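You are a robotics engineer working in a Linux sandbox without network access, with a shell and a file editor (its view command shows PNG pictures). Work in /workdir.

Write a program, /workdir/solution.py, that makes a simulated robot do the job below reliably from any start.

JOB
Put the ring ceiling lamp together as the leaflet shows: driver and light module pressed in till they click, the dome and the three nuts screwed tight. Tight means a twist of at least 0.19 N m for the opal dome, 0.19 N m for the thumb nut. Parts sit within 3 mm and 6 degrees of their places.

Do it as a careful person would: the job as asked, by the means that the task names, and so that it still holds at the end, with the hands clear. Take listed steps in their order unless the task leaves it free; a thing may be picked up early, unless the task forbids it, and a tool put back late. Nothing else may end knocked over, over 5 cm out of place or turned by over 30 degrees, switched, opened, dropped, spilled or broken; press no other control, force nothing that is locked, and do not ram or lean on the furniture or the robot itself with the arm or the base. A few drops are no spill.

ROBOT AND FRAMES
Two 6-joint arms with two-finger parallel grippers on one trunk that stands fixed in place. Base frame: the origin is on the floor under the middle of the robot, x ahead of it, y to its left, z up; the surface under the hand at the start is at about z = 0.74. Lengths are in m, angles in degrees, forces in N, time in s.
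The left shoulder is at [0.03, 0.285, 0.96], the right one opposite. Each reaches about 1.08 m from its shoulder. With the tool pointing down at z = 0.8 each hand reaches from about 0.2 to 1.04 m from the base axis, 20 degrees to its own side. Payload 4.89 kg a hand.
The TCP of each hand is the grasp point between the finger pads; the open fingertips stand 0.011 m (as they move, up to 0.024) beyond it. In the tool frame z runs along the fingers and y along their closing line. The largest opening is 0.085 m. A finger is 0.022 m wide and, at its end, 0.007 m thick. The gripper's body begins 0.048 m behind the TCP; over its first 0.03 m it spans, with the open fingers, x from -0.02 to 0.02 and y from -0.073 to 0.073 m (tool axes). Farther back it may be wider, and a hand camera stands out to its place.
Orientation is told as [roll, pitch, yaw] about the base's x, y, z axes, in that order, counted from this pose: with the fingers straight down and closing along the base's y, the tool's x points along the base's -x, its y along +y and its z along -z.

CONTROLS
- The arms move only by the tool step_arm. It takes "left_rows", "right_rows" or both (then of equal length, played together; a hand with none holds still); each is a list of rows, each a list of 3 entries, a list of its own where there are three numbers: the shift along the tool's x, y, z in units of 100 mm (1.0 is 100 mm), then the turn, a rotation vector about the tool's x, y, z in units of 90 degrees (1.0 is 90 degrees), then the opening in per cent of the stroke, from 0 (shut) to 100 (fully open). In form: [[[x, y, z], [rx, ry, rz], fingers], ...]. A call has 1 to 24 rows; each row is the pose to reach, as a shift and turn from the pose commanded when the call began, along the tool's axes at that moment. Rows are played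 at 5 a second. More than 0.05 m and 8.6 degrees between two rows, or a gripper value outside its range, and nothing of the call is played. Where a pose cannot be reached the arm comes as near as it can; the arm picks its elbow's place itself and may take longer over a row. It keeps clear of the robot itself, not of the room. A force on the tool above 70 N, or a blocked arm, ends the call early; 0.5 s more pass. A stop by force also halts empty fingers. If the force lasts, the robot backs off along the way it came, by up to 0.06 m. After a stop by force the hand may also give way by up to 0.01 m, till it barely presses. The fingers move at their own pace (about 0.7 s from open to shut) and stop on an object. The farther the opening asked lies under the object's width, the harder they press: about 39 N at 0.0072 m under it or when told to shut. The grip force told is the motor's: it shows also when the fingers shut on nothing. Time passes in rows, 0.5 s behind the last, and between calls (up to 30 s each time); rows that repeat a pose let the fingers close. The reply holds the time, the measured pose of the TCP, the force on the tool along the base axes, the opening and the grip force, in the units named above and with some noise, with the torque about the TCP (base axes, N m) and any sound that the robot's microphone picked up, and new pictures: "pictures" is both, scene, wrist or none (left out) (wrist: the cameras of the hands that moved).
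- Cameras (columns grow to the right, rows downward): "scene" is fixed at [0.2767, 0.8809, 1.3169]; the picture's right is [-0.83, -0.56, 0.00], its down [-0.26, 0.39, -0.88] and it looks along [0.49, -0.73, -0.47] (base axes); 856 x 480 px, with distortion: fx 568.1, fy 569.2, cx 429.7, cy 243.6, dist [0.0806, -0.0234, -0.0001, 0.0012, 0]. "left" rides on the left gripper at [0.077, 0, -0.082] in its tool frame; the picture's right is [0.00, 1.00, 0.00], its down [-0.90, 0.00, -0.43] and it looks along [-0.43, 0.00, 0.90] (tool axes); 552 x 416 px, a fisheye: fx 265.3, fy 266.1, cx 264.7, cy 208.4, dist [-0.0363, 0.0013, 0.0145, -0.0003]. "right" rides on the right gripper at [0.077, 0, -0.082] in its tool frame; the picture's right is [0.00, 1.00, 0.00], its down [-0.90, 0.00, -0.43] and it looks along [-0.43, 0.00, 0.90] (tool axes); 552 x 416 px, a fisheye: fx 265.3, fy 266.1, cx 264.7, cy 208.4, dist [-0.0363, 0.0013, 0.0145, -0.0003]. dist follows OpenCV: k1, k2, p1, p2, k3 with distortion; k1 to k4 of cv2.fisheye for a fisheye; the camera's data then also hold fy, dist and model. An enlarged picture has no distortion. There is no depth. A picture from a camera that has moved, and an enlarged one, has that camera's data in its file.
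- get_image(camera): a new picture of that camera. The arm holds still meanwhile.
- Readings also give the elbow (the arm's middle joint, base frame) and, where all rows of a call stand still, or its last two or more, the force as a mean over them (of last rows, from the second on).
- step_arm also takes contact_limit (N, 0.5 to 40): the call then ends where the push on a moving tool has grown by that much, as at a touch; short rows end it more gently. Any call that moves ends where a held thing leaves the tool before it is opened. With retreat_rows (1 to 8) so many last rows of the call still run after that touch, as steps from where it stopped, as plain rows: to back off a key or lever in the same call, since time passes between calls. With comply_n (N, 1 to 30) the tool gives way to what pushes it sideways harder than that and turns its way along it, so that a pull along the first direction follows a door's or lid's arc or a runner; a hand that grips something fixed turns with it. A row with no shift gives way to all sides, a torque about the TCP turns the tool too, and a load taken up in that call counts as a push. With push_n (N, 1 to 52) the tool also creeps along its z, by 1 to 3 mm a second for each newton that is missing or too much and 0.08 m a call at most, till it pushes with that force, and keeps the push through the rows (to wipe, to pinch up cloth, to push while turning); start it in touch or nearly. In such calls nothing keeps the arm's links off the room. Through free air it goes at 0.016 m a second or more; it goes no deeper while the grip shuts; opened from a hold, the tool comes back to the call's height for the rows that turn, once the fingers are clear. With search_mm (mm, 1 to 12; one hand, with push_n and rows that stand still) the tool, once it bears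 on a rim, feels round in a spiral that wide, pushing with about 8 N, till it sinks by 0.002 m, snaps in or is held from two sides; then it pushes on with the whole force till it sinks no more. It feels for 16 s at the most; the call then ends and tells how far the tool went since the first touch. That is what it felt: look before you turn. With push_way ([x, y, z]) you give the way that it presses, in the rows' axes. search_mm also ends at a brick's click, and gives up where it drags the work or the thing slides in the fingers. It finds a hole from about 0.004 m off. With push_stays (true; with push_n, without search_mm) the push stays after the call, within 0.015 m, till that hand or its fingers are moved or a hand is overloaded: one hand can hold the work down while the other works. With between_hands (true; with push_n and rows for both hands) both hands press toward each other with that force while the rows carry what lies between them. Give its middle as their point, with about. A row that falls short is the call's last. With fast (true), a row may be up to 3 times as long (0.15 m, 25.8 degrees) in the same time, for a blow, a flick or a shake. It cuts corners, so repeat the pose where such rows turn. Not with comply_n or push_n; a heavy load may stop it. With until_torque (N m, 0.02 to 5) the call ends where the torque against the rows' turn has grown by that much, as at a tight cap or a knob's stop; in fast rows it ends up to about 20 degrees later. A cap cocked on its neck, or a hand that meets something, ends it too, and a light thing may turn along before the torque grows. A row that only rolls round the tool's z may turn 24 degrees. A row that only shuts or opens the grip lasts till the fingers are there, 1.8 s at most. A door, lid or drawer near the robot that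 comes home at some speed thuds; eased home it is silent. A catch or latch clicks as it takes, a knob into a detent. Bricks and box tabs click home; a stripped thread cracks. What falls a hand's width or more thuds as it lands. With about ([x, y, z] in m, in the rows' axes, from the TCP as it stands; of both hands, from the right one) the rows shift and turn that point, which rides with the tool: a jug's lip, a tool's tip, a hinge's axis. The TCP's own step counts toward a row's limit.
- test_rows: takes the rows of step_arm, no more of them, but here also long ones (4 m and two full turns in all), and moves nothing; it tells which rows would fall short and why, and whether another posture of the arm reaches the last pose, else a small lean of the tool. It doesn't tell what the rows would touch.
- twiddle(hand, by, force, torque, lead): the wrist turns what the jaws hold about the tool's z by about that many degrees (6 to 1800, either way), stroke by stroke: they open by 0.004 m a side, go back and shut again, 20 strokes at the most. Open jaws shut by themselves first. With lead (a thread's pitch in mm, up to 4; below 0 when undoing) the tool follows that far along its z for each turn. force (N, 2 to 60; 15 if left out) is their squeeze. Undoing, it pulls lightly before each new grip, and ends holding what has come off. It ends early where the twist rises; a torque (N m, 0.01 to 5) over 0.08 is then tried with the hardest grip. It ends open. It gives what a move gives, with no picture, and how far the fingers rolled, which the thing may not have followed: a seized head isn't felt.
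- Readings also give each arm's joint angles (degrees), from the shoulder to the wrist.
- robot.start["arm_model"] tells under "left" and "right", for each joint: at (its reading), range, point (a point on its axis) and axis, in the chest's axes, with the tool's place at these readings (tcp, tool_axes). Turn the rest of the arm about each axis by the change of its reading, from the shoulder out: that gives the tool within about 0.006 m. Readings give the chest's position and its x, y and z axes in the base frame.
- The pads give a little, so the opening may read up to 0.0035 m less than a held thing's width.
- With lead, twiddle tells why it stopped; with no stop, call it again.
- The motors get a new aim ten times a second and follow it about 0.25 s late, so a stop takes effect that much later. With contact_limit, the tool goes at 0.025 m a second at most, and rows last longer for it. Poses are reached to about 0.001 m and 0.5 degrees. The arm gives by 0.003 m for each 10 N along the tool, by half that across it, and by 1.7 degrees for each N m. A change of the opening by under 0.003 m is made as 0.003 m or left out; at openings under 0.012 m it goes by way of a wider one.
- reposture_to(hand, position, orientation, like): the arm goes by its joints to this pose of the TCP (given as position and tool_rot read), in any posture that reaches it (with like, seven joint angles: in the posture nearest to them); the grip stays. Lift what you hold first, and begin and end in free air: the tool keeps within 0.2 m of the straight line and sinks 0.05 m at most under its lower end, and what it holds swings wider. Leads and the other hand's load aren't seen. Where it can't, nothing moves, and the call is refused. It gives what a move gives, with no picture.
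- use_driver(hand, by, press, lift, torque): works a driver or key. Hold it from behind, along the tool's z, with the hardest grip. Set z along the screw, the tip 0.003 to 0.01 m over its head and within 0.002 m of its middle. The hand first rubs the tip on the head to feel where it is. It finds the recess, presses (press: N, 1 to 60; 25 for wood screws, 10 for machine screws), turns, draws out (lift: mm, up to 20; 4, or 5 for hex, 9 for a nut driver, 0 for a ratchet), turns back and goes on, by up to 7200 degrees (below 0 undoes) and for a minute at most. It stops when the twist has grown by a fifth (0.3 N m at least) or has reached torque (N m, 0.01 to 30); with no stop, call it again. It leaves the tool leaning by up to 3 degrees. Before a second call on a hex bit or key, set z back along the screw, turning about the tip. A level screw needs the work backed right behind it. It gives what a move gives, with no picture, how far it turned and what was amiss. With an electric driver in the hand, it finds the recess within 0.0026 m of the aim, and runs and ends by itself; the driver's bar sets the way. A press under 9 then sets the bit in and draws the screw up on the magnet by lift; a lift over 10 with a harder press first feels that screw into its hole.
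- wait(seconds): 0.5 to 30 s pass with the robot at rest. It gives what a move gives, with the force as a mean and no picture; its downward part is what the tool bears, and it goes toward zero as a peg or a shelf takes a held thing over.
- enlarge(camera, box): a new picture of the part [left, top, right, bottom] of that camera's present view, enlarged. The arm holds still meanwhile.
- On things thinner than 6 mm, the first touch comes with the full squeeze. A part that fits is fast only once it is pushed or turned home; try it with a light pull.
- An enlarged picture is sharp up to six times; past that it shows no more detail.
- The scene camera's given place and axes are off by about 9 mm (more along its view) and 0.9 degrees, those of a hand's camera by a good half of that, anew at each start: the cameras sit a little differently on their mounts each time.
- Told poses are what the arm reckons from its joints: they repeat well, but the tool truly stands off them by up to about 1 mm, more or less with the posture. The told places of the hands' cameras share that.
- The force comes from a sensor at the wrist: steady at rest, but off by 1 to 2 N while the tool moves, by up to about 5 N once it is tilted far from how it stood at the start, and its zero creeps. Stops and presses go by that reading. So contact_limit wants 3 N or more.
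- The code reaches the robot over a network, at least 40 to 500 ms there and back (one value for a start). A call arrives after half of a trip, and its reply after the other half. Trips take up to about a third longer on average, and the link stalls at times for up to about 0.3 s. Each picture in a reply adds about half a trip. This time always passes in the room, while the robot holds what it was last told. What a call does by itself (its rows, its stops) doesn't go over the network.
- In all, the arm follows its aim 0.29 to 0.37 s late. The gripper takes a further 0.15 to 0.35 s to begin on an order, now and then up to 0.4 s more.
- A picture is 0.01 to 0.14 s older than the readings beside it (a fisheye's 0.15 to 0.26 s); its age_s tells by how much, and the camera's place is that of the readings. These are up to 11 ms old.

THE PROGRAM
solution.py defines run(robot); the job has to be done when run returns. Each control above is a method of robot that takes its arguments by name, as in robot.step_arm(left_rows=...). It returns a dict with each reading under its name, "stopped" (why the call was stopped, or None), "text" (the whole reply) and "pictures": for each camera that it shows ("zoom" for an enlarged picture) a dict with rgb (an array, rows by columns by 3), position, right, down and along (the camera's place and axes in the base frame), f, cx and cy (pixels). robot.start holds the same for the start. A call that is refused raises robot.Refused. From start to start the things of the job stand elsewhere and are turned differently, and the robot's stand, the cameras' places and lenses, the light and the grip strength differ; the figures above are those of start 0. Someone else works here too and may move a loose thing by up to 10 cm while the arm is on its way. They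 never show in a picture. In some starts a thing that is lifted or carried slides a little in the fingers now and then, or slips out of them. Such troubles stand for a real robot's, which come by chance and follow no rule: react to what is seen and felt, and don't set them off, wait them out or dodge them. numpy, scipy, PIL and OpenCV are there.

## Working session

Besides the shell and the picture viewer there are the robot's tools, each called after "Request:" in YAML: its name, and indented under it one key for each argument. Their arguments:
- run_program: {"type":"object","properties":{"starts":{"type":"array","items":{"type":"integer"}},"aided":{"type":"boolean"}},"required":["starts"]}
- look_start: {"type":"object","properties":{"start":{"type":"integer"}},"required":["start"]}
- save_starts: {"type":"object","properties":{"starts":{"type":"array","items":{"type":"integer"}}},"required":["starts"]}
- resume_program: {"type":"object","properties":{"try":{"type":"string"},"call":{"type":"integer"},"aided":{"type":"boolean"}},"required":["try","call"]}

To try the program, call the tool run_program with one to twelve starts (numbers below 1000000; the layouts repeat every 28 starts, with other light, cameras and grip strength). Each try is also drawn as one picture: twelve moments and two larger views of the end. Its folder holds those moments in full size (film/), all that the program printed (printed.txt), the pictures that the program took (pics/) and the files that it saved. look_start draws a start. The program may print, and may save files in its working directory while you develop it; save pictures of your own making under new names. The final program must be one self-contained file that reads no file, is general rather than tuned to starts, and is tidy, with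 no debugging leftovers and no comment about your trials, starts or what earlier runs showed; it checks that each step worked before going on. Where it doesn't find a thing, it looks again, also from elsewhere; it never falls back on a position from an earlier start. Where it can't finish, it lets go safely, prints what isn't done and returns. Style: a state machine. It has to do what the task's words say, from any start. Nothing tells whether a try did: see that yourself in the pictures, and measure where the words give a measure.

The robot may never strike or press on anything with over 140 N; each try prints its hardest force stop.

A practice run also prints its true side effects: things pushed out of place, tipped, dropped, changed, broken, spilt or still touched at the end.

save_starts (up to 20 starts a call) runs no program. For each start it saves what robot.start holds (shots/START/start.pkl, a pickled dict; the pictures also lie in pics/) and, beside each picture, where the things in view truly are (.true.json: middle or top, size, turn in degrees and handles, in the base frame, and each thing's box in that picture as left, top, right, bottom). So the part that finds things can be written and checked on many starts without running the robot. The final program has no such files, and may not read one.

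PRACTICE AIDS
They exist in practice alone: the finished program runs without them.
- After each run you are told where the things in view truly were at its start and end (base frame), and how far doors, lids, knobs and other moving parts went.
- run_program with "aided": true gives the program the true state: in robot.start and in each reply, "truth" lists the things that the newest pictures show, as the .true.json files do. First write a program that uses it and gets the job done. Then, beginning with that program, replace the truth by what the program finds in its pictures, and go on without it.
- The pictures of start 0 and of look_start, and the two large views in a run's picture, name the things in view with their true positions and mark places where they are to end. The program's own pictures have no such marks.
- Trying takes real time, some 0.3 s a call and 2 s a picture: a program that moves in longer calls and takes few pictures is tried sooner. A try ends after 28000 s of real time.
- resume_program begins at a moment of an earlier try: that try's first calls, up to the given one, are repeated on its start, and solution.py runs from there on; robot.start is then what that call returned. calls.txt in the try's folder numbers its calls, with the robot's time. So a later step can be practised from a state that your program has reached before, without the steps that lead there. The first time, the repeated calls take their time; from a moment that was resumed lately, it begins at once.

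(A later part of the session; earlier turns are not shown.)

```bash
cd /workdir && cat src/a_head.py src/b_shapes.py
```

```text
"""Assemble the ring ceiling lamp as its leaflet shows.

The left hand builds the lamp; the right hand brings parts that lie beyond the left one's reach.
Every part is found with the hand cameras, by laying a model of its edges over the picture.
Lengths are in metres and angles in degrees, unless a name says otherwise.
"""
import itertools

import cv2
import numpy as np
from scipy import ndimage
from scipy.spatial.transform import Rotation

UP = np.array([0.0, 0.0, 1.0])
DOWN = np.diag([-1.0, 1.0, -1.0])               # the tool's axes with the fingers straight down
CAMERA_AT = np.array([0.077, 0.0, -0.082])      # a hand's camera in its tool frame
CAMERA_AXES = Rotation.from_euler("y", -25.5, degrees=True).as_matrix() @ np.array(
    [[0.0, -1.0, 0.0], [1.0, 0.0, 0.0], [0.0, 0.0, 1.0]])


# ---------------------------------------------------------------------------------------------
# Poses
# ---------------------------------------------------------------------------------------------

def turn(vector):
    """The rotation matrix of a rotation vector in degrees."""
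    return Rotation.from_rotvec(np.array(vector, float), degrees=True).as_matrix()


def turn_of(matrix):
    return Rotation.from_matrix(matrix).as_rotvec(degrees=True)


def spin(angle):
    return turn([0.0, 0.0, angle])


def heading(angle):
    return np.array([np.cos(np.radians(angle)), np.sin(np.radians(angle)), 0.0])


def bearing(vector):
    return float(np.degrees(np.arctan2(vector[1], vector[0])))


def wrap(angle, period=360.0):
    return (angle + period / 2) % period - period / 2


def unit(vectors):
    return vectors / (np.linalg.norm(vectors, axis=-1, keepdims=True) + 1e-12)


def apart(a, b):
    """The level distance between two points."""
    return float(np.hypot(a[0] - b[0], a[1] - b[1]))


def lean_of(axis):
    """The smallest rotation vector that takes the vertical to this axis."""
    across = np.cross(UP, axis)
    return unit(across) * np.degrees(np.arctan2(np.linalg.norm(across), axis[2]))


class Pose:
    """A place and a turn; `a @ b` chains two of them."""

    def __init__(self, p=(0.0, 0.0, 0.0), R=None):
        self.p = np.array(p, float)
        self.R = np.eye(3) if R is None else R

    def __matmul__(self, other):
        return Pose(self.R @ other.p + self.p, self.R @ other.R)

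    def inverse(self):
        return Pose(-self.p @ self.R, self.R.T)

    def out(self, points):
        return np.asarray(points) @ self.R.T + self.p

    def into(self, points):
        return (np.asarray(points) - self.p) @ self.R

    def shifted(self, by):
        return Pose(self.p + by, self.R)

    def at_height(self, z):
        return Pose([self.p[0], self.p[1], z], self.R)

    @property
    def tilt(self):
        return float(np.linalg.norm(lean_of(self.R[:, 2])))

    @property
    def yaw(self):
        return bearing((turn(-lean_of(self.R[:, 2])) @ self.R)[:, 0])


# ---------------------------------------------------------------------------------------------
# The parts' shapes. Each has its origin in the middle of its foot.
# ---------------------------------------------------------------------------------------------

GREY, BRASS, ANY = 0, 1, 2      # what changes at an edge: brightness, yellowness or either
NEAR, FAR, ALL = 1, -1, 0       # the half of a circle that makes an edge, seen from the camera

STUD_CIRCLE, STUD_RADIUS, STUD_TOP = 0.0662, 0.003, 0.112
STUD_ANGLES = (90.0, 210.0, 330.0)
STUDS = [STUD_CIRCLE * heading(angle) for angle in STUD_ANGLES]
MIDDLE = np.zeros(3)


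def edge_rows(points, tangents, outward, channel, sign, keyed):
    """Edge points as rows: point, tangent, outward direction, channel, sign, keyed.

    The sign tells whether the channel rises (1) or falls (-1) outward, or either (0).
    Keyed edges are those that tell how the part is turned about its axis.
    """
    count = len(points)
    return np.c_[points, np.broadcast_to(tangents, (count, 3)), np.broadcast_to(outward, (count, 3)),
                 np.tile([channel, sign, keyed], (count, 1))]


def circle(eye, centre, radius, z, count, half, channel, sign):
    angles = (np.arange(count) + 0.5) * 2 * np.pi / count
    outward = np.c_[np.cos(angles), np.sin(angles), np.zeros(count)]
    points = centre + radius * outward + z * UP
    rows = edge_rows(points, np.cross(UP, outward), outward, channel, sign, centre.any())
    return rows if half == ALL else rows[half * np.sum(unit(eye - points) * outward, 1) > 0.03]


def flanks(eye, centre, radius, low, high, count, channel, sign):
    """The two sides of an upright cylinder."""
    spread = np.degrees(np.arccos(min(radius / max(apart(eye, centre), 1e-6), 1.0)))
    rows = []
    for side in (1, -1):
        outward = heading(bearing(eye - centre) + side * spread)
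        points = centre + radius * outward + np.linspace(low, high, count)[:, None] * UP
        rows.append(edge_rows(points, UP, outward, channel, sign, centre.any()))
    return np.vstack(rows)[:2 * count * (apart(eye, centre) > 0.2 * (eye[2] - high) + radius)]


def line(start, end, outward, count, channel, sign):
    return edge_rows(np.linspace(start, end, count), unit(np.subtract(end, start)), outward, channel, sign, True)


def outline(eye, cloud, count, channel, sign):
    """The outline of the convex body that a cloud of points spans."""
    middle = cloud.mean(0)
    seen = (cloud - eye) @ turn(lean_of(unit(middle - eye)))
    flat = (seen[:, :2] / seen[:, 2:]).astype(np.float32)
    order = cv2.convexHull(flat, returnPoints=False)[:, 0]
    order = np.r_[order, order[0]]
    run = np.r_[0, np.cumsum(np.linalg.norm(np.diff(flat[order], axis=0), axis=1))]
    stops = (np.arange(count) + 0.5) * run[-1] / count
    k = np.searchsorted(run, stops) - 1
    chords = cloud[order[k + 1]] - cloud[order[k]]
    points = cloud[order[k]] + chords * ((stops - run[k]) / (run[k + 1] - run[k]))[:, None]
    return edge_rows(points, unit(chords), unit(points - middle), channel, sign, False)


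def lathe(profile, sides=48):
    angles = np.arange(sides) * 2 * np.pi / sides
    return np.vstack([np.c_[r * np.cos(angles), r * np.sin(angles), np.full(sides, z)] for r, z in profile])


def cap(radius, low, high, power):
    """The profile of a rounded top."""
    return [(radius * np.cos(t) ** power, low + (high - low) * np.sin(t) ** power)
            for t in np.linspace(0.0, 1.5, 10)]


class Shape:
    """What the eye and the hand need to know of a part.

    tubes: upright tubes that enclose it; blinds: those that can hide its own edges;
    width: where it is gripped; tips: how high above its foot the fingertips go then;
    period: the turn about its axis that makes no difference, 0 if none does.
    """
    name, radius, height, width, tips, period = "", 0.0, 0.0, 0.0, 0.0, 0.0
    colour, face, blinds = GREY, 0.012, ()

    @property
    def tubes(self):
        return [(MIDDLE, -1.0, self.radius, 0.0, self.height)]


class Canopy(Shape):
    name, radius, height, period = "canopy", 0.0852, 0.027, 360.0
    inner, floor, boss, face = 0.0811, 0.005, 0.0069, 0.014
    blinds = [(MIDDLE, inner, radius, 0.0, height)] + [(stud, -1.0, 0.0069, 0.0, 0.0273) for stud in STUDS] + [
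        (stud, -1.0, STUD_RADIUS, 0.0, STUD_TOP - 0.002) for stud in STUDS]
    tubes = [(MIDDLE, -1.0, radius, 0.0, 0.012)] + blinds

    def edges(self, eye):
        rows = [circle(eye, MIDDLE, self.radius, self.height, 70, FAR, GREY, 1),
                circle(eye, MIDDLE, self.radius, 0.0, 70, NEAR, GREY, 1),
                circle(eye, MIDDLE, self.inner, self.height, 70, NEAR, GREY, -1),
                circle(eye, MIDDLE, self.inner, self.floor, 70, FAR, GREY, -1)]
        for stud in STUDS:
            rows += [flanks(eye, stud, self.boss, 0.008, 0.024, 4, GREY, 1),
                     circle(eye, stud, self.boss, self.floor, 12, NEAR, GREY, 1),
                     circle(eye, stud, self.boss, 0.0273, 12, FAR, GREY, 1)]
        for x, (wall, sign) in itertools.product((1, -1), ((0.0, 1), (0.0028, -1))):
            end, side = x * (0.0337 + wall), 0.0166 + wall
            rows.append(line((end, -0.012, 0.0116), (end, 0.012, 0.0116), (x, 0, 0), 5, GREY, sign))
            rows += [line((x * 0.018, y * side, 0.0116), (x * 0.03, y * side, 0.0116), (0, y, 0), 3, GREY, sign)
                     for y in (1, -1)]
        return np.vstack(rows + [Studs(0.04).edges(eye)])


class Studs(Shape):
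    """The canopy's studs, from the height at which they are bare."""
    name, period = "studs", 120.0
    tip = lathe([(STUD_RADIUS, STUD_TOP - 0.004), (STUD_RADIUS, STUD_TOP - 0.0016), (0.0018, STUD_TOP)], 24)

    def __init__(self, bare, studs=STUDS):
        self.bare, self.studs = bare, studs

    def edges(self, eye):
        rows = []
        for stud in self.studs:
            tip = outline(eye, self.tip + stud, 20, ANY, 0)
            count = int(6 + 120 * (STUD_TOP - self.bare))
            rows += [flanks(eye, stud, STUD_RADIUS, self.bare + 0.001, STUD_TOP - 0.002, count, ANY, 0),
                     tip[tip[:, 2] > STUD_TOP - 0.0017]]
        rows = np.vstack(rows)
        rows[:, -1] = 1
        return rows


class Driver(Shape):
    name, radius, height, width, tips, period = "driver", 0.036, 0.0202, 0.066, 0.009, 180.0
    cloud = np.vstack([0.002 * lathe([(np.cos(t), np.sin(t)) for t in np.linspace(-1.5, 1.5, 5)], 12) + corner
                       for corner in itertools.product((-0.031, 0.031), (-0.014, 0.014), (0.002, 0.0182))])
    tubes = [(np.array([x, 0.0, 0.0]), -1.0, 0.02, 0.0, 0.0202) for x in (-0.019, 0.0, 0.019)]

    def edges(self, eye):
        rows = outline(eye, self.cloud, 90, ANY, 0)
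        rows[:, -1] = 1
        return rows


class Plate(Shape):
    name, radius, height, width, tips, period = "cover plate", 0.0852, 0.0165, 0.0492, 0.0055, 120.0
    thickness, bore, face = 0.0034, 0.0204, 0.002
    blinds = [(MIDDLE, bore, width / 2, thickness, height)]
    tubes = [(MIDDLE, -1.0, radius, 0.0, thickness)] + blinds

    def edges(self, eye):
        return np.vstack([circle(eye, MIDDLE, self.radius, self.thickness, 80, FAR, GREY, 1),
                          circle(eye, MIDDLE, self.radius, 0.0, 80, NEAR, GREY, 1),
                          circle(eye, MIDDLE, self.width / 2, self.height, 36, ALL, BRASS, -1),
                          circle(eye, MIDDLE, self.bore, self.height, 36, ALL, BRASS, 1)]
                         + [circle(eye, hole, 0.0036, self.thickness, 20, NEAR, GREY, -1) for hole in STUDS]
                         + [circle(eye, hole, 0.0036, 0.0, 14, FAR, GREY, -1) for hole in STUDS])


class Module(Shape):
    name, radius, height, width, tips = "light module", 0.02, 0.0234, 0.04, 0.015
    cloud = lathe([(0.0195, 0.0), (0.02, 0.0005), (0.02, 0.022), (0.019, 0.023)])

    def edges(self, eye):
        rows = [outline(eye, self.cloud, 60, ANY, 0)]
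        if eye[2] > self.height:
            rows += [circle(eye, MIDDLE, 0.00905, self.height, 36, ALL, BRASS, -1),
                     circle(eye, MIDDLE, 0.01705, 0.023, 20, ALL, GREY, 0)]
        return np.vstack(rows)


class Dome(Shape):
    name, radius, height, width, tips = "dome", 0.0292, 0.04, 0.058, 0.014
    cloud = lathe([(0.0293, 0.0), (0.0292, 0.026), (0.0286, 0.0276), (0.0267, 0.0302), (0.0237, 0.0333),
                   (0.0197, 0.0362), (0.012, 0.0388), (0.002, 0.04)])

    def edges(self, eye):
        return outline(eye, self.cloud, 90, ANY, 0)


class Ring(Shape):
    height, width, tips, period = 0.0273, 0.011, 0.008, 120.0
    boss, boss_top, foot, face = 0.0077, 0.0218, 0.004, 0.018

    def __init__(self, name, radius):
        self.name, self.radius = name, radius
        self.inner, self.outer = radius - 0.0108, radius - 0.0018
        self.blinds = [(MIDDLE, self.inner, self.outer, self.foot, self.height)] + [
            (stud, 0.0036, self.boss, 0.0, self.boss_top) for stud in STUDS]

    @property
    def tubes(self):
        spokes = [(r * heading(angle), -1.0, 0.004, 0.011, 0.02) for angle in STUD_ANGLES
                  for r in np.arange(0.076, self.inner, 0.007)]
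        return [(MIDDLE, self.inner, self.radius, self.foot, self.height)] + self.blinds[1:] + spokes

    def edges(self, eye):
        rows = [circle(eye, MIDDLE, self.outer, self.height, 110, FAR, GREY, 1),
                circle(eye, MIDDLE, self.outer, self.height - 0.0016, 110, NEAR, GREY, 1),
                circle(eye, MIDDLE, self.inner, self.height, 110, NEAR, GREY, -1)]
        for stud in STUDS:
            rows += [flanks(eye, stud, self.boss, 0.003, 0.019, 5, GREY, 1),
                     circle(eye, stud, self.boss, 0.0, 18, NEAR, GREY, 1),
                     circle(eye, stud, self.boss, self.boss_top, 18, FAR, GREY, 1),
                     circle(eye, stud, 0.0036, self.boss_top, 12, ALL, GREY, 1)]
        return np.vstack(rows)


class Sleeve(Shape):
    name, radius, height, width, tips = "sleeve", 0.009, 0.026, 0.018, 0.008
    colour = BRASS
    cloud = lathe([(0.0086, 0.0), (0.00895, 0.0004), (0.00895, 0.0256), (0.0086, 0.026)], 32)

    def edges(self, eye):
        rows = [outline(eye, self.cloud, 60, BRASS, -1)]
        if not 0 < eye[2] < self.height:
            rows.append(circle(eye, MIDDLE, 0.00365, self.height * (eye[2] > 0), 20, ALL, GREY, 1))
        return np.vstack(rows)


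class Nut(Shape):
    name, radius, height, width, tips, period = "nut", 0.0125, 0.018, 0.0243, 0.005, 30.0
    colour = BRASS
    cloud = lathe([(0.009, 0.0), (0.01255, 0.0046), (0.01255, 0.0148), (0.008, 0.017), (0.001, 0.018)], 12)

    def edges(self, eye):
        rows = outline(eye, self.cloud, 72, BRASS, -1)
        rows[:, -1] = 1
        return rows


CANOPY, DRIVER, PLATE, MODULE, DOME, SLEEVE, NUT = Canopy(), Driver(), Plate(), Module(), Dome(), Sleeve(), Nut()
SMALL_RING, LARGE_RING = Ring("small ring", 0.1), Ring("large ring", 0.13)
```

```bash
cd /workdir && cat src/c_view.py
```

```text
# ---------------------------------------------------------------------------------------------
# Pictures, and laying a shape over them
# ---------------------------------------------------------------------------------------------

def fingertip(opening):
    """How far the fingertips stand beyond the TCP."""
    return float(np.sqrt(0.0575 ** 2 - (opening / 2 - 0.0054) ** 2) - 0.0332)


def gripper_boxes(opening):
    """The gripper as boxes (lowest corner, highest corner) in the tool frame, fingers first."""
    tip, pad = fingertip(opening), opening / 2
    half = [((-0.011, pad, tip - 0.008), (0.011, pad + 0.008, tip)),
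            ((-0.011, pad, tip - 0.038), (0.011, pad + 0.015, tip - 0.007)),
            ((-0.020, pad + 0.002, tip - 0.046), (0.020, pad + 0.017, tip - 0.036)),
            ((-0.020, 0.6 * pad, tip - 0.064), (0.020, pad + 0.034, tip - 0.044)),
            ((-0.020, 0.3 * pad, tip - 0.082), (0.020, 0.6 * pad + 0.051, tip - 0.064)),
            ((-0.020, 0.0, -0.105), (0.020, 0.074, tip - 0.082))]
    boxes = half + [((a[0], -b[1], a[2]), (b[0], -a[1], b[2])) for a, b in half]
    return np.array(boxes + [((-0.020, -0.030, -0.105), (0.020, 0.030, -0.048)),
                             ((-0.057, -0.040, -0.160), (0.040, 0.040, -0.082)),
                             ((0.040, -0.016, -0.127), (0.104, 0.016, -0.081))])


def behind_boxes(points, eye, boxes):
    rays = (eye - points + 1e-12)[:, None]
    a, b = (boxes[:, 0] - points[:, None]) / rays, (boxes[:, 1] - points[:, None]) / rays
    return (np.maximum(np.minimum(a, b).max(2), 0) < np.minimum(np.maximum(a, b).min(2), 1)).any(1)


def behind_tubes(points, eye, tubes, grow):
    """Which points upright tubes (centre, inner and outer radius, foot, top) hide from the eye."""
    rays = eye - points + 1e-12
    hidden = np.zeros(len(points), bool)
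    for centre, inner, outer, low, high in tubes:
        ends = (np.array([[low - grow], [high + grow]]) - points[:, 2]) / rays[:, 2]
        enter, leave = np.maximum(ends.min(0), 0), np.minimum(ends.max(0), 1)
        a = (points - centre + rays * enter[:, None])[:, :2]
        run = (rays * (leave - enter)[:, None])[:, :2]
        t = np.clip(-np.sum(a * run, 1) / (np.sum(run * run, 1) + 1e-18), 0, 1)
        nearest = np.linalg.norm(a + run * t[:, None], axis=1)
        farthest = np.maximum(np.linalg.norm(a, axis=1), np.linalg.norm(a + run, axis=1))
        hidden |= (leave > enter) & (nearest < outer + grow) & (farthest > inner - grow)
    return hidden


def suits(grey, brass, hue, channel, sign):
    """How strongly these steps of brightness, yellowness and hue speak for an edge of the given kind."""
    plain = np.where(channel == BRASS, brass, grey)
    return np.where(channel == ANY, np.hypot(grey, 2.5 * hue), np.where(sign == 0, np.abs(plain), plain * sign))


class View:
    """A picture of a hand's camera, with the tool's pose and opening at that moment."""

    def __init__(self, picture, tool_position, opening, mount):
        axes = np.c_[picture["right"], picture["down"], picture["along"]]
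        self.tool = Pose(tool_position, Rotation.from_matrix(axes @ CAMERA_AXES.T).as_matrix())
        self.camera = self.tool @ mount
        self.opening = opening
        self.focal = np.array([picture["f"], picture.get("fy", picture["f"])])
        self.centre = np.array([picture["cx"], picture["cy"]])
        self.fisheye = np.array(picture["dist"]) if picture.get("model") == "fisheye" else None
        self.rgb = np.asarray(picture["rgb"], np.float32)
        self.size = np.array(self.rgb.shape[1::-1])
        grey = self.rgb.mean(2)
        logs = np.log(cv2.GaussianBlur(self.rgb, (0, 0), 0.7) + 25)
        self.channels = [np.log(grey + 25), (self.rgb[..., :2].mean(2) - self.rgb[..., 2]) / 100,
                         logs[..., :2].mean(2) - logs[..., 2]]
        self.cache = {}

    def project(self, points):
        local = self.camera.into(points)
        if self.fisheye is None:
            return local[..., :2] / np.maximum(local[..., 2:], 1e-3) * self.focal + self.centre
        off = np.linalg.norm(local[..., :2], axis=-1, keepdims=True) + 1e-12
        angle = np.arctan2(off, local[..., 2:])
        bent = angle * np.polyval(np.r_[self.fisheye[::-1], 1], angle ** 2)
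        return local[..., :2] * bent / off * self.focal + self.centre

    def on_level(self, pixels, z):
        """Where the rays of these pixels meet the level z."""
        flat = (np.asarray(pixels, float) - self.centre) / self.focal
        if self.fisheye is not None:
            angle = bent = np.linalg.norm(flat, axis=-1, keepdims=True) + 1e-12
            for _ in range(8):
                angle = bent / np.polyval(np.r_[self.fisheye[::-1], 1], angle ** 2)
            flat = flat * np.tan(np.minimum(angle, 1.5)) / bent
        rays = np.concatenate([flat, np.ones_like(flat[..., :1])], -1) @ self.camera.R.T
        return self.camera.p + rays * (z - self.camera.p[2]) / np.minimum(rays[..., 2:], -1e-6)

    def shows(self, points, others=()):
        """Which points lie in the picture, hidden neither by the gripper nor by other things."""
        pixels = self.project(points)
        seen = np.all((pixels > 4) & (pixels < self.size - 5), 1)
        seen &= unit(self.camera.into(points))[:, 2] > np.cos(np.radians(57))
        boxes = gripper_boxes(self.opening)[:-1] + np.array([[-0.001], [0.001]])
        seen &= ~behind_boxes(self.tool.into(points), self.tool.into(self.camera.p), boxes)
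        for shape, pose in others:
            seen &= ~behind_tubes(pose.into(points), pose.into(self.camera.p), shape.tubes, 0.0008)
        return seen

    def edges(self, shape, pose, others=()):
        """The shape's visible edge points, their normals across the line of sight, and their kinds."""
        eye = pose.into(self.camera.p)
        rows = shape.edges(eye)
        rows = rows[~behind_tubes(rows[:, :3], eye, shape.blinds, -0.0004)]
        rows = rows[self.shows(pose.out(rows[:, :3]), others)]
        normals = unit(np.cross(rows[:, 3:6], rows[:, :3] - eye))
        normals *= np.sign(np.sum(normals * rows[:, 6:9], 1))[:, None]
        return pose.out(rows[:, :3]), normals @ pose.R.T, rows[:, 9:]

    def slopes(self, pixels, kinds, blur):
        """How well each place along the rows of pixels (half a pixel apart) suits its kind of edge."""
        x, y = pixels[..., 0].astype(np.float32), pixels[..., 1].astype(np.float32)
        grey, brass, hue = (ndimage.gaussian_filter1d(
            cv2.remap(channel, x, y, cv2.INTER_LINEAR, borderMode=cv2.BORDER_REPLICATE),
            2 * blur, axis=1, order=1) * 5 * blur for channel in self.channels)
        return suits(grey, brass, hue, kinds[:, :1], kinds[:, 1:2])

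    def gradients(self, blur):
        blur = round(2 * blur + 0.4) / 2
        if blur not in self.cache:
            smooth = [cv2.GaussianBlur(channel, (0, 0), blur) for channel in self.channels]
            self.cache[blur] = [np.dstack(np.gradient(channel)[::-1]) * np.float32(2.5 * blur) for channel in smooth]
        return self.cache[blur]

    def match(self, shape, pose, others, window):
        """Seeks the picture's edge within `window` of each of the shape's edge points.

        Gives the points, their normals, how far along these the edges lie, the size of a pixel
        there, and whether an edge was found.
        """
        points, normals, kinds = self.edges(shape, pose, others)
        if not len(points):
            return points, normals, np.zeros(0), np.zeros(0), np.zeros(0, bool)
        pixel = 1e-4 / np.linalg.norm(self.project(points + 1e-4 * normals) - self.project(points), axis=1)
        span = np.maximum(window, 2 * pixel)
        reach = int(np.max(2 * span / pixel)) + 7
        offsets = np.arange(-reach, reach + 1) * pixel[:, None] / 2
        slope = self.slopes(self.project(points[:, None] + offsets[..., None] * normals[:, None]), kinds, 0.9)
        peaks = (slope >= np.roll(slope, 1, 1)) & (slope > np.roll(slope, -1, 1)) & (np.abs(offsets) < span[:, None])
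        merit = np.where(peaks, np.maximum(slope, 0) * (1 - 0.7 * (offsets / span[:, None]) ** 2), 0)
        rows, best = np.arange(len(points)), np.clip(merit.argmax(1), 1, 2 * reach - 1)
        before, top, after = (slope[rows, best + k] for k in (-1, 0, 1))
        shift = offsets[rows, best] + pixel * (before - after) / np.minimum(4 * (before - 2 * top + after), -1e-9)
        return points, normals, shift, pixel, merit[rows, best] > 0.035


def robust_weights(shift, pixel, found, window):
    noise = np.hypot(0.35 * pixel, 0.00008)
    return found / noise ** 2 / (1 + (shift / np.maximum(2 * noise, window / 2.5)) ** 2) ** 2


class Fit:
    """A shape's pose as the pictures show it, and the share of its edges that lie where they should."""

    def __init__(self, shape, pose, share, count, spread):
        self.shape, self.pose, self.share, self.count, self.spread = shape, pose, share, count, spread


def fit(views, shape, pose, play, others=(), frame=None, windows=(0.003, 0.002, 0.0015, 0.001, 0.0007)):
    """Moves the shape until its edges lie on those of the pictures.

    `play` tells how far it may be from `pose`: three shifts and three turns along the axes of `frame`.
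    """
    frame = np.eye(3) if frame is None else frame
    stiffness = 1 / np.r_[play[:3], np.radians(play[3:])] ** 2
    moved = np.zeros(6)
    for window in windows:
        matches = [view.match(shape, pose, others, window) for view in views]
        points, normals, shift, pixel, found = (np.concatenate(column) for column in zip(*matches))
        levers = np.c_[normals @ frame, np.cross(points - pose.p, normals) @ frame]
        step = np.zeros(6)
        for _ in range(4):
            weights = robust_weights(shift - levers @ step, pixel, found, window) / 8
            normal = levers.T @ (levers * weights[:, None]) + np.diag(stiffness)
            step = np.linalg.solve(normal, levers.T @ (weights * shift) - stiffness * moved)
        moved += step
        pose = Pose(pose.p + frame @ step[:3], turn(np.degrees(frame @ step[3:])) @ pose.R)
    good = found & (np.abs(shift - levers @ step) < np.maximum(0.9 * pixel, 0.0004))
    return Fit(shape, pose, good.sum() / max(len(good), 12), len(good), np.sqrt(np.diag(np.linalg.inv(normal))))


def agreement(view, shape, pose, shifts, others=(), keyed=False, blur=0.0012):
    """For each shift of the shape, how well the picture's edges follow its own, from 0 to 1."""
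    points, normals, kinds = view.edges(shape, pose, others)
    if keyed:
        points, normals, kinds = (column[kinds[:, 2] > 0] for column in (points, normals, kinds))
    if len(points) < 6:
        return np.zeros(len(shifts))
    pixels = view.project(points + shifts[:, None]).astype(np.float32)
    across = view.project(points + 1e-4 * normals) - view.project(points)
    gradients = view.gradients(np.clip(blur * 1e4 * np.median(np.linalg.norm(across, axis=1)), 0.8, 6))
    grey, brass, hue = (np.sum(cv2.remap(gradient, pixels, None, cv2.INTER_LINEAR) * unit(across), -1)
                        for gradient in gradients)
    return np.clip(suits(grey, brass, hue, kinds[:, 0], kinds[:, 1]) / 0.3, -0.3, 1).mean(1)


def sweep(view, shape, pose, reach, others=(), turns=(0.0,), step=0.0012):
    """The level shift and the turn of the shape that suit the picture best."""
    line_up = np.arange(-reach, reach + step / 2, step)
    shifts = np.array([(x, y, 0.0) for x in line_up for y in line_up])
    best = (-np.inf, pose)
    for angle in turns:
        turned = Pose(pose.p, spin(angle) @ pose.R)
        scores = agreement(view, shape, turned, shifts, others, blur=step)
        if scores.max() > best[0]:
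            best = (scores.max(), turned.shifted(shifts[scores.argmax()]))
    return best[1]


def best_turn(view, shape, pose, others=()):
    """The shape turned about its axis so that its keyed edges suit the picture best."""
    poses = [pose @ Pose(R=spin(angle)) for angle in np.arange(0.0, shape.period, 1.5)]
    return max(poses, key=lambda turned: agreement(view, shape, turned, np.zeros((1, 3)), others, True)[0])


def calibrate(views, shape, pose, mount):
    """Finds where the camera sits on the hand, from views of one thing taken with the hand turned differently.

    Gives the camera's pose in the tool frame and the thing's fit.
    """
    stiffness = 1 / np.r_[[0.006] * 3, np.radians([0.8] * 3), 0.02, 0.02, 0.002, np.radians([0.1, 0.1, 5.0])] ** 2
    poses = [fit([view], shape, sweep(view, shape, pose, 0.014), [0.006] * 3 + [1, 1, 3]).pose for view in views]
    moved = np.zeros(12)
    for window in (0.001, 0.002, 0.001, 0.0007):
        rows = []
        for view, seen in zip(views, poses):
            points, normals, shift, pixel, found = view.match(shape, seen, (), min(window, 0.001))
            own = seen.into(points)
            rows.append((own, view.camera.into(points + normals * shift[:, None]), normals @ view.camera.R, pixel,
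                         robust_weights(shift, pixel, found, 0.001)))
        for _ in range(4):
            normal, pull = np.diag(stiffness), -stiffness * moved
            for view, (own, edge, normals, pixel, weights) in zip(views, rows):
                camera = view.tool @ mount
                points, outward = pose.out(own), normals @ camera.R.T
                shift = np.sum((edge - camera.into(points)) * normals, 1)
                levers = np.c_[-normals, -np.cross(edge, normals), outward, np.cross(points - pose.p, outward)]
                normal = normal + levers.T @ (levers * weights[:, None]) / 8
                pull = pull + levers.T @ (weights * shift) / 8
            step = np.linalg.solve(normal, pull)
            moved += step
            mount = mount @ Pose(step[:3], turn(np.degrees(step[3:6])))
            pose = Pose(pose.p + step[6:9], turn(np.degrees(step[9:])) @ pose.R)
        poses = [pose] * len(views)
        for view in views:
            view.camera = view.tool @ mount
    return mount, fit(views, shape, pose, [0.001] * 3 + [0.01, 0.01, 1], windows=(0.001, 0.0007))
```

```bash
cd /workdir && cat src/d_find.py src/e_hand.py
```

```text
# ---------------------------------------------------------------------------------------------
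# Finding things on the table
# ---------------------------------------------------------------------------------------------

CELL = 0.0025
GRID = np.dstack(np.meshgrid(np.arange(0.2, 1.3, CELL), np.arange(-0.8, 0.9, CELL), [0.0], indexing="ij"))


def cells_of(points):
    """The grid's (column, row) of these points, as OpenCV draws them."""
    return ((np.asarray(points)[..., :2] - GRID[0, 0, :2]) / CELL)[..., ::-1]


def hull_mask(points):
    hull = cv2.convexHull(np.round(16 * cells_of(points)).astype(np.int32))
    return cv2.fillConvexPoly(np.zeros(GRID.shape[:2], np.uint8), hull, 1, shift=4) > 0


def ring_mean(mask, inner, outer):
    """For each cell, the mask's mean over a ring around it."""
    line_up = np.arange(-int(outer / CELL), int(outer / CELL) + 1) * CELL
    radius = np.hypot(line_up[:, None], line_up)
    kernel = ((radius >= inner) & (radius <= outer)).astype(np.float32)
    return cv2.filter2D(mask.astype(np.float32), -1, kernel / kernel.sum(), borderType=cv2.BORDER_CONSTANT)


class Thing:
    """A part on the table. Its shape and turn are a guess until a close look has made them `sure`."""

    def __init__(self, shape, pose, quality, sure=False):
        self.shape, self.pose, self.quality, self.sure = shape, pose, quality, sure

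    def __iter__(self):
        return iter((self.shape, self.pose))


class Chart:
    """A picture as a map of the table: which cells are in sight, and which dark, brass, white or bare."""

    def __init__(self, view, table):
        self.view, self.table, self.level = view, table, table + 0.012
        coarse = np.dstack(np.meshgrid(np.arange(1.5, view.size[0], 4), np.arange(1.5, view.size[1], 4)))
        clear = view.shows(view.on_level(coarse, self.level).reshape(-1, 3)).reshape(coarse.shape[:2])
        clear = cv2.resize(ndimage.binary_erosion(clear).astype(np.float32), tuple(view.size.tolist()))
        logs = np.log(cv2.GaussianBlur(view.rgb, (0, 0), 0.9) + 8)
        grey, hue = logs.mean(2), logs[..., :2].mean(2) - logs[..., 2]
        grey -= np.percentile(grey[clear > 0.5], 70)
        hue -= np.percentile(hue[(clear > 0.5) & (np.abs(grey) < 0.25)], 62)
        pixels = view.project(GRID + self.level * UP).astype(np.float32)
        clear, grey, hue = (cv2.remap(image, pixels, None, cv2.INTER_LINEAR) for image in (clear, grey, hue))
        self.seen = clear > 0.5
        self.brass = self.seen & (hue > 0.3)
        self.dark = self.seen & (grey < -0.62) & ~self.brass
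        self.white = self.seen & ~self.dark & ~self.brass & ((hue < -0.032) | (grey > 0.22))
        self.bare = self.seen & ~(self.dark | self.brass | self.white)
        self.top = hull_mask(GRID[ndimage.binary_erosion(self.bare, iterations=6)]) if self.bare.sum() > 4000 else self.bare

    def cast(self, points, z=None):
        """The points as the camera sees them against the level z, which is the chart's own if left out."""
        eye = self.view.camera.p
        return eye + (points - eye) * ((z or self.level) - eye[2]) / (points[..., 2:] - eye[2])

    def shadow(self, shape, pose, count=None):
        """The cells that the thing's tubes cover."""
        mask = np.zeros(GRID.shape[:2], bool)
        for centre, inner, outer, low, high in shape.tubes[:count]:
            ends = [self.cast(pose.out(centre + lathe([(inner, z)], 24))) for z in (low, high)]
            hole = hull_mask(ends[0]) & hull_mask(ends[1]) if inner > 0.03 else False
            mask |= hull_mask(self.cast(pose.out(centre + lathe([(outer, low), (outer, high)], 24)))) & np.logical_not(hole)
        return mask

    def lacks(self, shape, pose):
        """Whether the table is plainly bare where the thing should be."""
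        radius = shape.radius - 0.006 if shape.radius > 0.05 else 0.004
        points = pose.out(lathe([(radius, shape.face)], 24))
        columns, rows = np.clip(np.round(cells_of(self.cast(points))).astype(int), 0, np.array(GRID.shape[1::-1]) - 1).T
        filled = ndimage.binary_dilation(self.seen & ~self.bare, iterations=2)
        return np.mean(self.seen[rows, columns] & ~filled[rows, columns]) > 0.4

    def wheel(self, shape, free):
        """The canopy, the plate or a ring, if the free cells show it."""
        radius = shape.radius * (self.view.camera.p[2] - self.level) / (self.view.camera.p[2] - self.table - shape.face)

        def share(mask, inner, outer):
            return ring_mean(mask & free, inner, outer) / np.maximum(ring_mean(self.seen & free, inner, outer), 0.6)

        rim, around = share(~self.bare & self.seen, radius - 0.009, radius - 0.003), share(self.bare, radius + 0.016, radius + 0.024)
        if shape is PLATE:
            inside = np.minimum(share(self.dark, 0.045, 0.075), 3 * share(self.brass, 0.0, 0.035))
        elif shape is CANOPY:
            inside = share(~self.bare & self.seen, 0.0, 0.075) - 8 * share(self.brass, 0.0, 0.05)
        else:
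            inside = share(self.bare, radius - 0.05, radius - 0.03) + 0.25
        dark = share(self.dark, radius - 0.012, radius)
        score = np.minimum(np.minimum(rim, inside), np.minimum(around + 0.3, dark + 0.45)) + 0.3 * (rim + around + dark)
        if np.max(score * self.top) < 1.35:
            return []
        best = np.unravel_index(np.argmax(score * self.top), score.shape)
        place = self.cast(GRID[best] + self.level * UP, self.table + shape.face) - shape.face * UP
        return [Thing(shape, Pose(place), score[best] - np.linalg.norm(place - self.view.camera.p))]

    def blobs(self, shapes, free):
        """The small things among the free cells, each with the shape whose outline suits it best."""
        free = free & self.top
        spotted = self.brass & (ring_mean(self.white, 0.0, 0.02) > 0.3)
        white = ndimage.binary_fill_holes(ndimage.binary_closing((self.white | spotted) & free, iterations=2))
        white = ndimage.binary_opening(white, iterations=3) & free
        sheet = ring_mean(~self.bare, 0.0, 0.042) > 0.9
        white &= ring_mean(sheet, 0.0, 0.05) < 1e-4
        things = []
        for colour, mask in ((GREY, white), (BRASS, self.brass & free & ~white)):
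            labels, count = ndimage.label(mask)
            for label in range(1, count + 1):
                blob = labels == label
                if not (0.0006, 0.00015)[colour] < blob.sum() * CELL ** 2 < 0.008:
                    continue
                border = ndimage.binary_dilation(blob, iterations=5) & ~ndimage.binary_dilation(blob, iterations=2)
                if self.bare[border].mean() > 0.5:
                    guesses = [self.outline(shape, angle, blob) for shape in shapes if shape.colour == colour
                               for angle in (range(0, 180, 15) if shape is DRIVER else [0])]
                    things += sorted(guesses, key=lambda thing: thing.quality)[-1:]
        return things

    def outline(self, shape, angle, blob):
        """The shape put where the blob is; its quality tells how well the two cover each other."""
        middle = GRID[blob].mean(0)
        pose = Pose(middle + self.table * UP, spin(angle))
        for _ in range(2):
            mask = hull_mask(self.cast(pose.out(shape.cloud)))
            pose = pose.shifted(middle - GRID[mask].mean(0)) if mask.any() else pose
        mask = hull_mask(self.cast(pose.out(shape.cloud)))
        spotted = shape.colour == GREY and self.brass[blob].any()
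        cover = np.sum(mask & blob) / np.sum(mask | blob) - 0.3 * (spotted != (shape is MODULE))
        return Thing(shape, pose, cover - np.linalg.norm(pose.p - self.view.camera.p))

    def things(self, shapes, known=()):
        """The things of these shapes that the chart shows, besides the known ones."""
        free = np.ones(GRID.shape[:2], bool)
        for shape, pose in known:
            free &= ~ndimage.binary_dilation(self.shadow(shape, pose), iterations=2)
        wheels = [thing for shape in shapes if shape.radius > 0.05 for thing in self.wheel(shape, free)]
        for shape, pose in wheels:
            free &= ~ndimage.binary_dilation(self.shadow(shape, pose, 1), iterations=3)
        return wheels + self.blobs([shape for shape in shapes if shape.radius < 0.05], free)

# ---------------------------------------------------------------------------------------------
# A hand
# ---------------------------------------------------------------------------------------------

STROKE = 0.085


def tool_pose(p, yaw, lean=(0.0, 0.0, 0.0)):
    """The tool's pose with the fingers down, turned by `yaw` and then leant by a rotation vector."""
    return Pose(p, turn(lean) @ spin(yaw) @ DOWN)


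class Hand:
    """One arm with its gripper and camera."""

    def __init__(self, robot, name):
        self.robot, self.name = robot, name
        self.side = 1 if name == "left" else -1
        self.shoulder = np.add(robot.start["chest position"], robot.start["arm_model"][name]["point"][0])
        self.mount = Pose(CAMERA_AT, CAMERA_AXES)
        self.calibrated = False
        self.reply = robot.start
        self.aim = self.pose
        self.asked = STROKE
        self.resting = True

    def reading(self, what):
        return np.array(self.reply[self.name + "_" + what])

    @property
    def pose(self):
        angles = Rotation.from_euler("xyz", self.reading("tool_rot"), degrees=True)
        return Pose(self.reading("position"), angles.as_matrix() @ DOWN)

    @property
    def opening(self):
        return float(self.reading("opening"))

    def posture(self, pose):
        """The distance from shoulder to wrist at this pose of the tool, and the arm's bearing."""
        wrist = pose.p - 0.242 * pose.R[:, 2] - self.shoulder
        out = bearing(wrist) + self.side * np.degrees(np.arcsin(0.127 / max(np.hypot(*wrist[:2]), 0.13)))
        wrist = wrist - 0.1 * unit(np.cross(pose.R[:, 2], heading(out + 90)))
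        return np.hypot(wrist @ heading(out), wrist[2]), out

    def roll(self, pose):
        """How far the wrist is rolled from its middle at this pose."""
        return wrap(Pose(R=pose.R @ DOWN).yaw - self.posture(pose)[1])

    def reaches(self, pose, roll=160.0):
        return 0.3 < self.posture(pose)[0] < 0.806 and abs(self.roll(pose)) < roll

    def path(self, start, end, step, turn_step=8.0):
        """Poses from one to the other, with the wrist rolled the way round that its joint allows."""
        leans = [lean_of(-pose.R[:, 2]) for pose in (start, end)]
        yaws = [self.roll(pose) + self.posture(pose)[1] for pose in (start, end)]
        angle = np.hypot(yaws[1] - yaws[0], np.linalg.norm(leans[1] - leans[0]))
        count = int(np.ceil(max(np.linalg.norm(end.p - start.p) / step, angle / turn_step, 1)))
        return [tool_pose(*(a + (b - a) * t for a, b in ((start.p, end.p), yaws, leans)))
                for t in np.arange(1, count + 1) / count]

    def play(self, poses, **options):
        """Moves through the poses; tells whether all of them were played."""
        self.resting = False
        for first in range(0, len(poses), 20):
            chunk = poses[first:first + 20]
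            rows = [[(10 * self.aim.into(pose.p)).tolist(), (turn_of(self.aim.R.T @ pose.R) / 90).tolist(),
                     100 * self.asked / STROKE] for pose in chunk]
            self.reply = self.robot.step_arm(**{self.name + "_rows": rows}, **options)
            self.aim = chunk[-1]
            if self.reply["stopped"]:
                self.aim = self.pose
                return False
        return True

    def go(self, *targets, step=0.04, **options):
        """Moves along straight lines, easing in and out."""
        poses, start = [], self.aim
        for target in targets:
            poses += self.path(start, target, step)
            start = target
        if np.linalg.norm(poses[0].p - self.aim.p) > 0.012:
            poses = self.path(self.aim, poses[0], step / 2, 90.0) + poses[1:]
            before = poses[-2] if len(poses) > 1 else self.aim
            poses = poses[:-1] + self.path(before, poses[-1], step / 3, 90.0)
        done = self.play(poses, **options)
        if done and self.strays(0.0012, 0.7) and np.linalg.norm(self.reading("force")) < 8:
            self.rest()
            if self.strays(0.0012, 0.7):
                self.aim = self.pose
        return done

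    def strays(self, distance, angle, target=None):
        target = target or self.aim
        return (np.linalg.norm(self.pose.p - target.p) > distance
                or np.linalg.norm(turn_of(target.R @ self.pose.R.T)) > angle)

    def corrected(self, target):
        """The aim that takes the tool from where it truly stands to the target."""
        return Pose(self.aim.p + target.p - self.pose.p, target.R @ self.pose.R.T @ self.aim.R)

    def settle(self, target):
        """Brings the tool as near to the target as the joints' friction lets it come."""
        for _ in range(3):
            if apart(self.pose.p, target.p) < 0.0003 and not self.strays(0.001, 0.4, target):
                break
            self.play(self.path(self.aim, self.corrected(target), 0.01))

    def fingers(self, opening):
        self.asked = float(np.clip(opening, 0.0, STROKE))
        self.play([self.aim] * 2)

    def rest(self):
        self.reply = self.robot.wait(seconds=0.5)
        self.resting = True

    def view(self, points=None):
        """A picture from the hand's camera: the whole of it, or enlarged around the points."""
        if not self.resting:
            self.rest()
        if points is None:
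            picture = self.robot.get_image(camera=self.name)["pictures"][self.name]
        else:
            whole = View(self.robot.start["pictures"][self.name], MIDDLE, STROKE, self.mount)
            whole.camera = self.pose @ self.mount
            pixels = whole.project(points)
            low, high = np.clip([pixels.min(0), pixels.max(0)], 0, whole.size - 1)
            half = min(max(np.max(high - low) / 2, 45), 170)
            middle = np.clip((low + high) / 2, half, whole.size - 1 - half)
            box = np.round(np.r_[middle - half, middle + half]).astype(int).tolist()
            picture = self.robot.enlarge(camera=self.name, box=box)["pictures"]["zoom"]
        return View(picture, self.pose.p, self.opening, self.mount)
```

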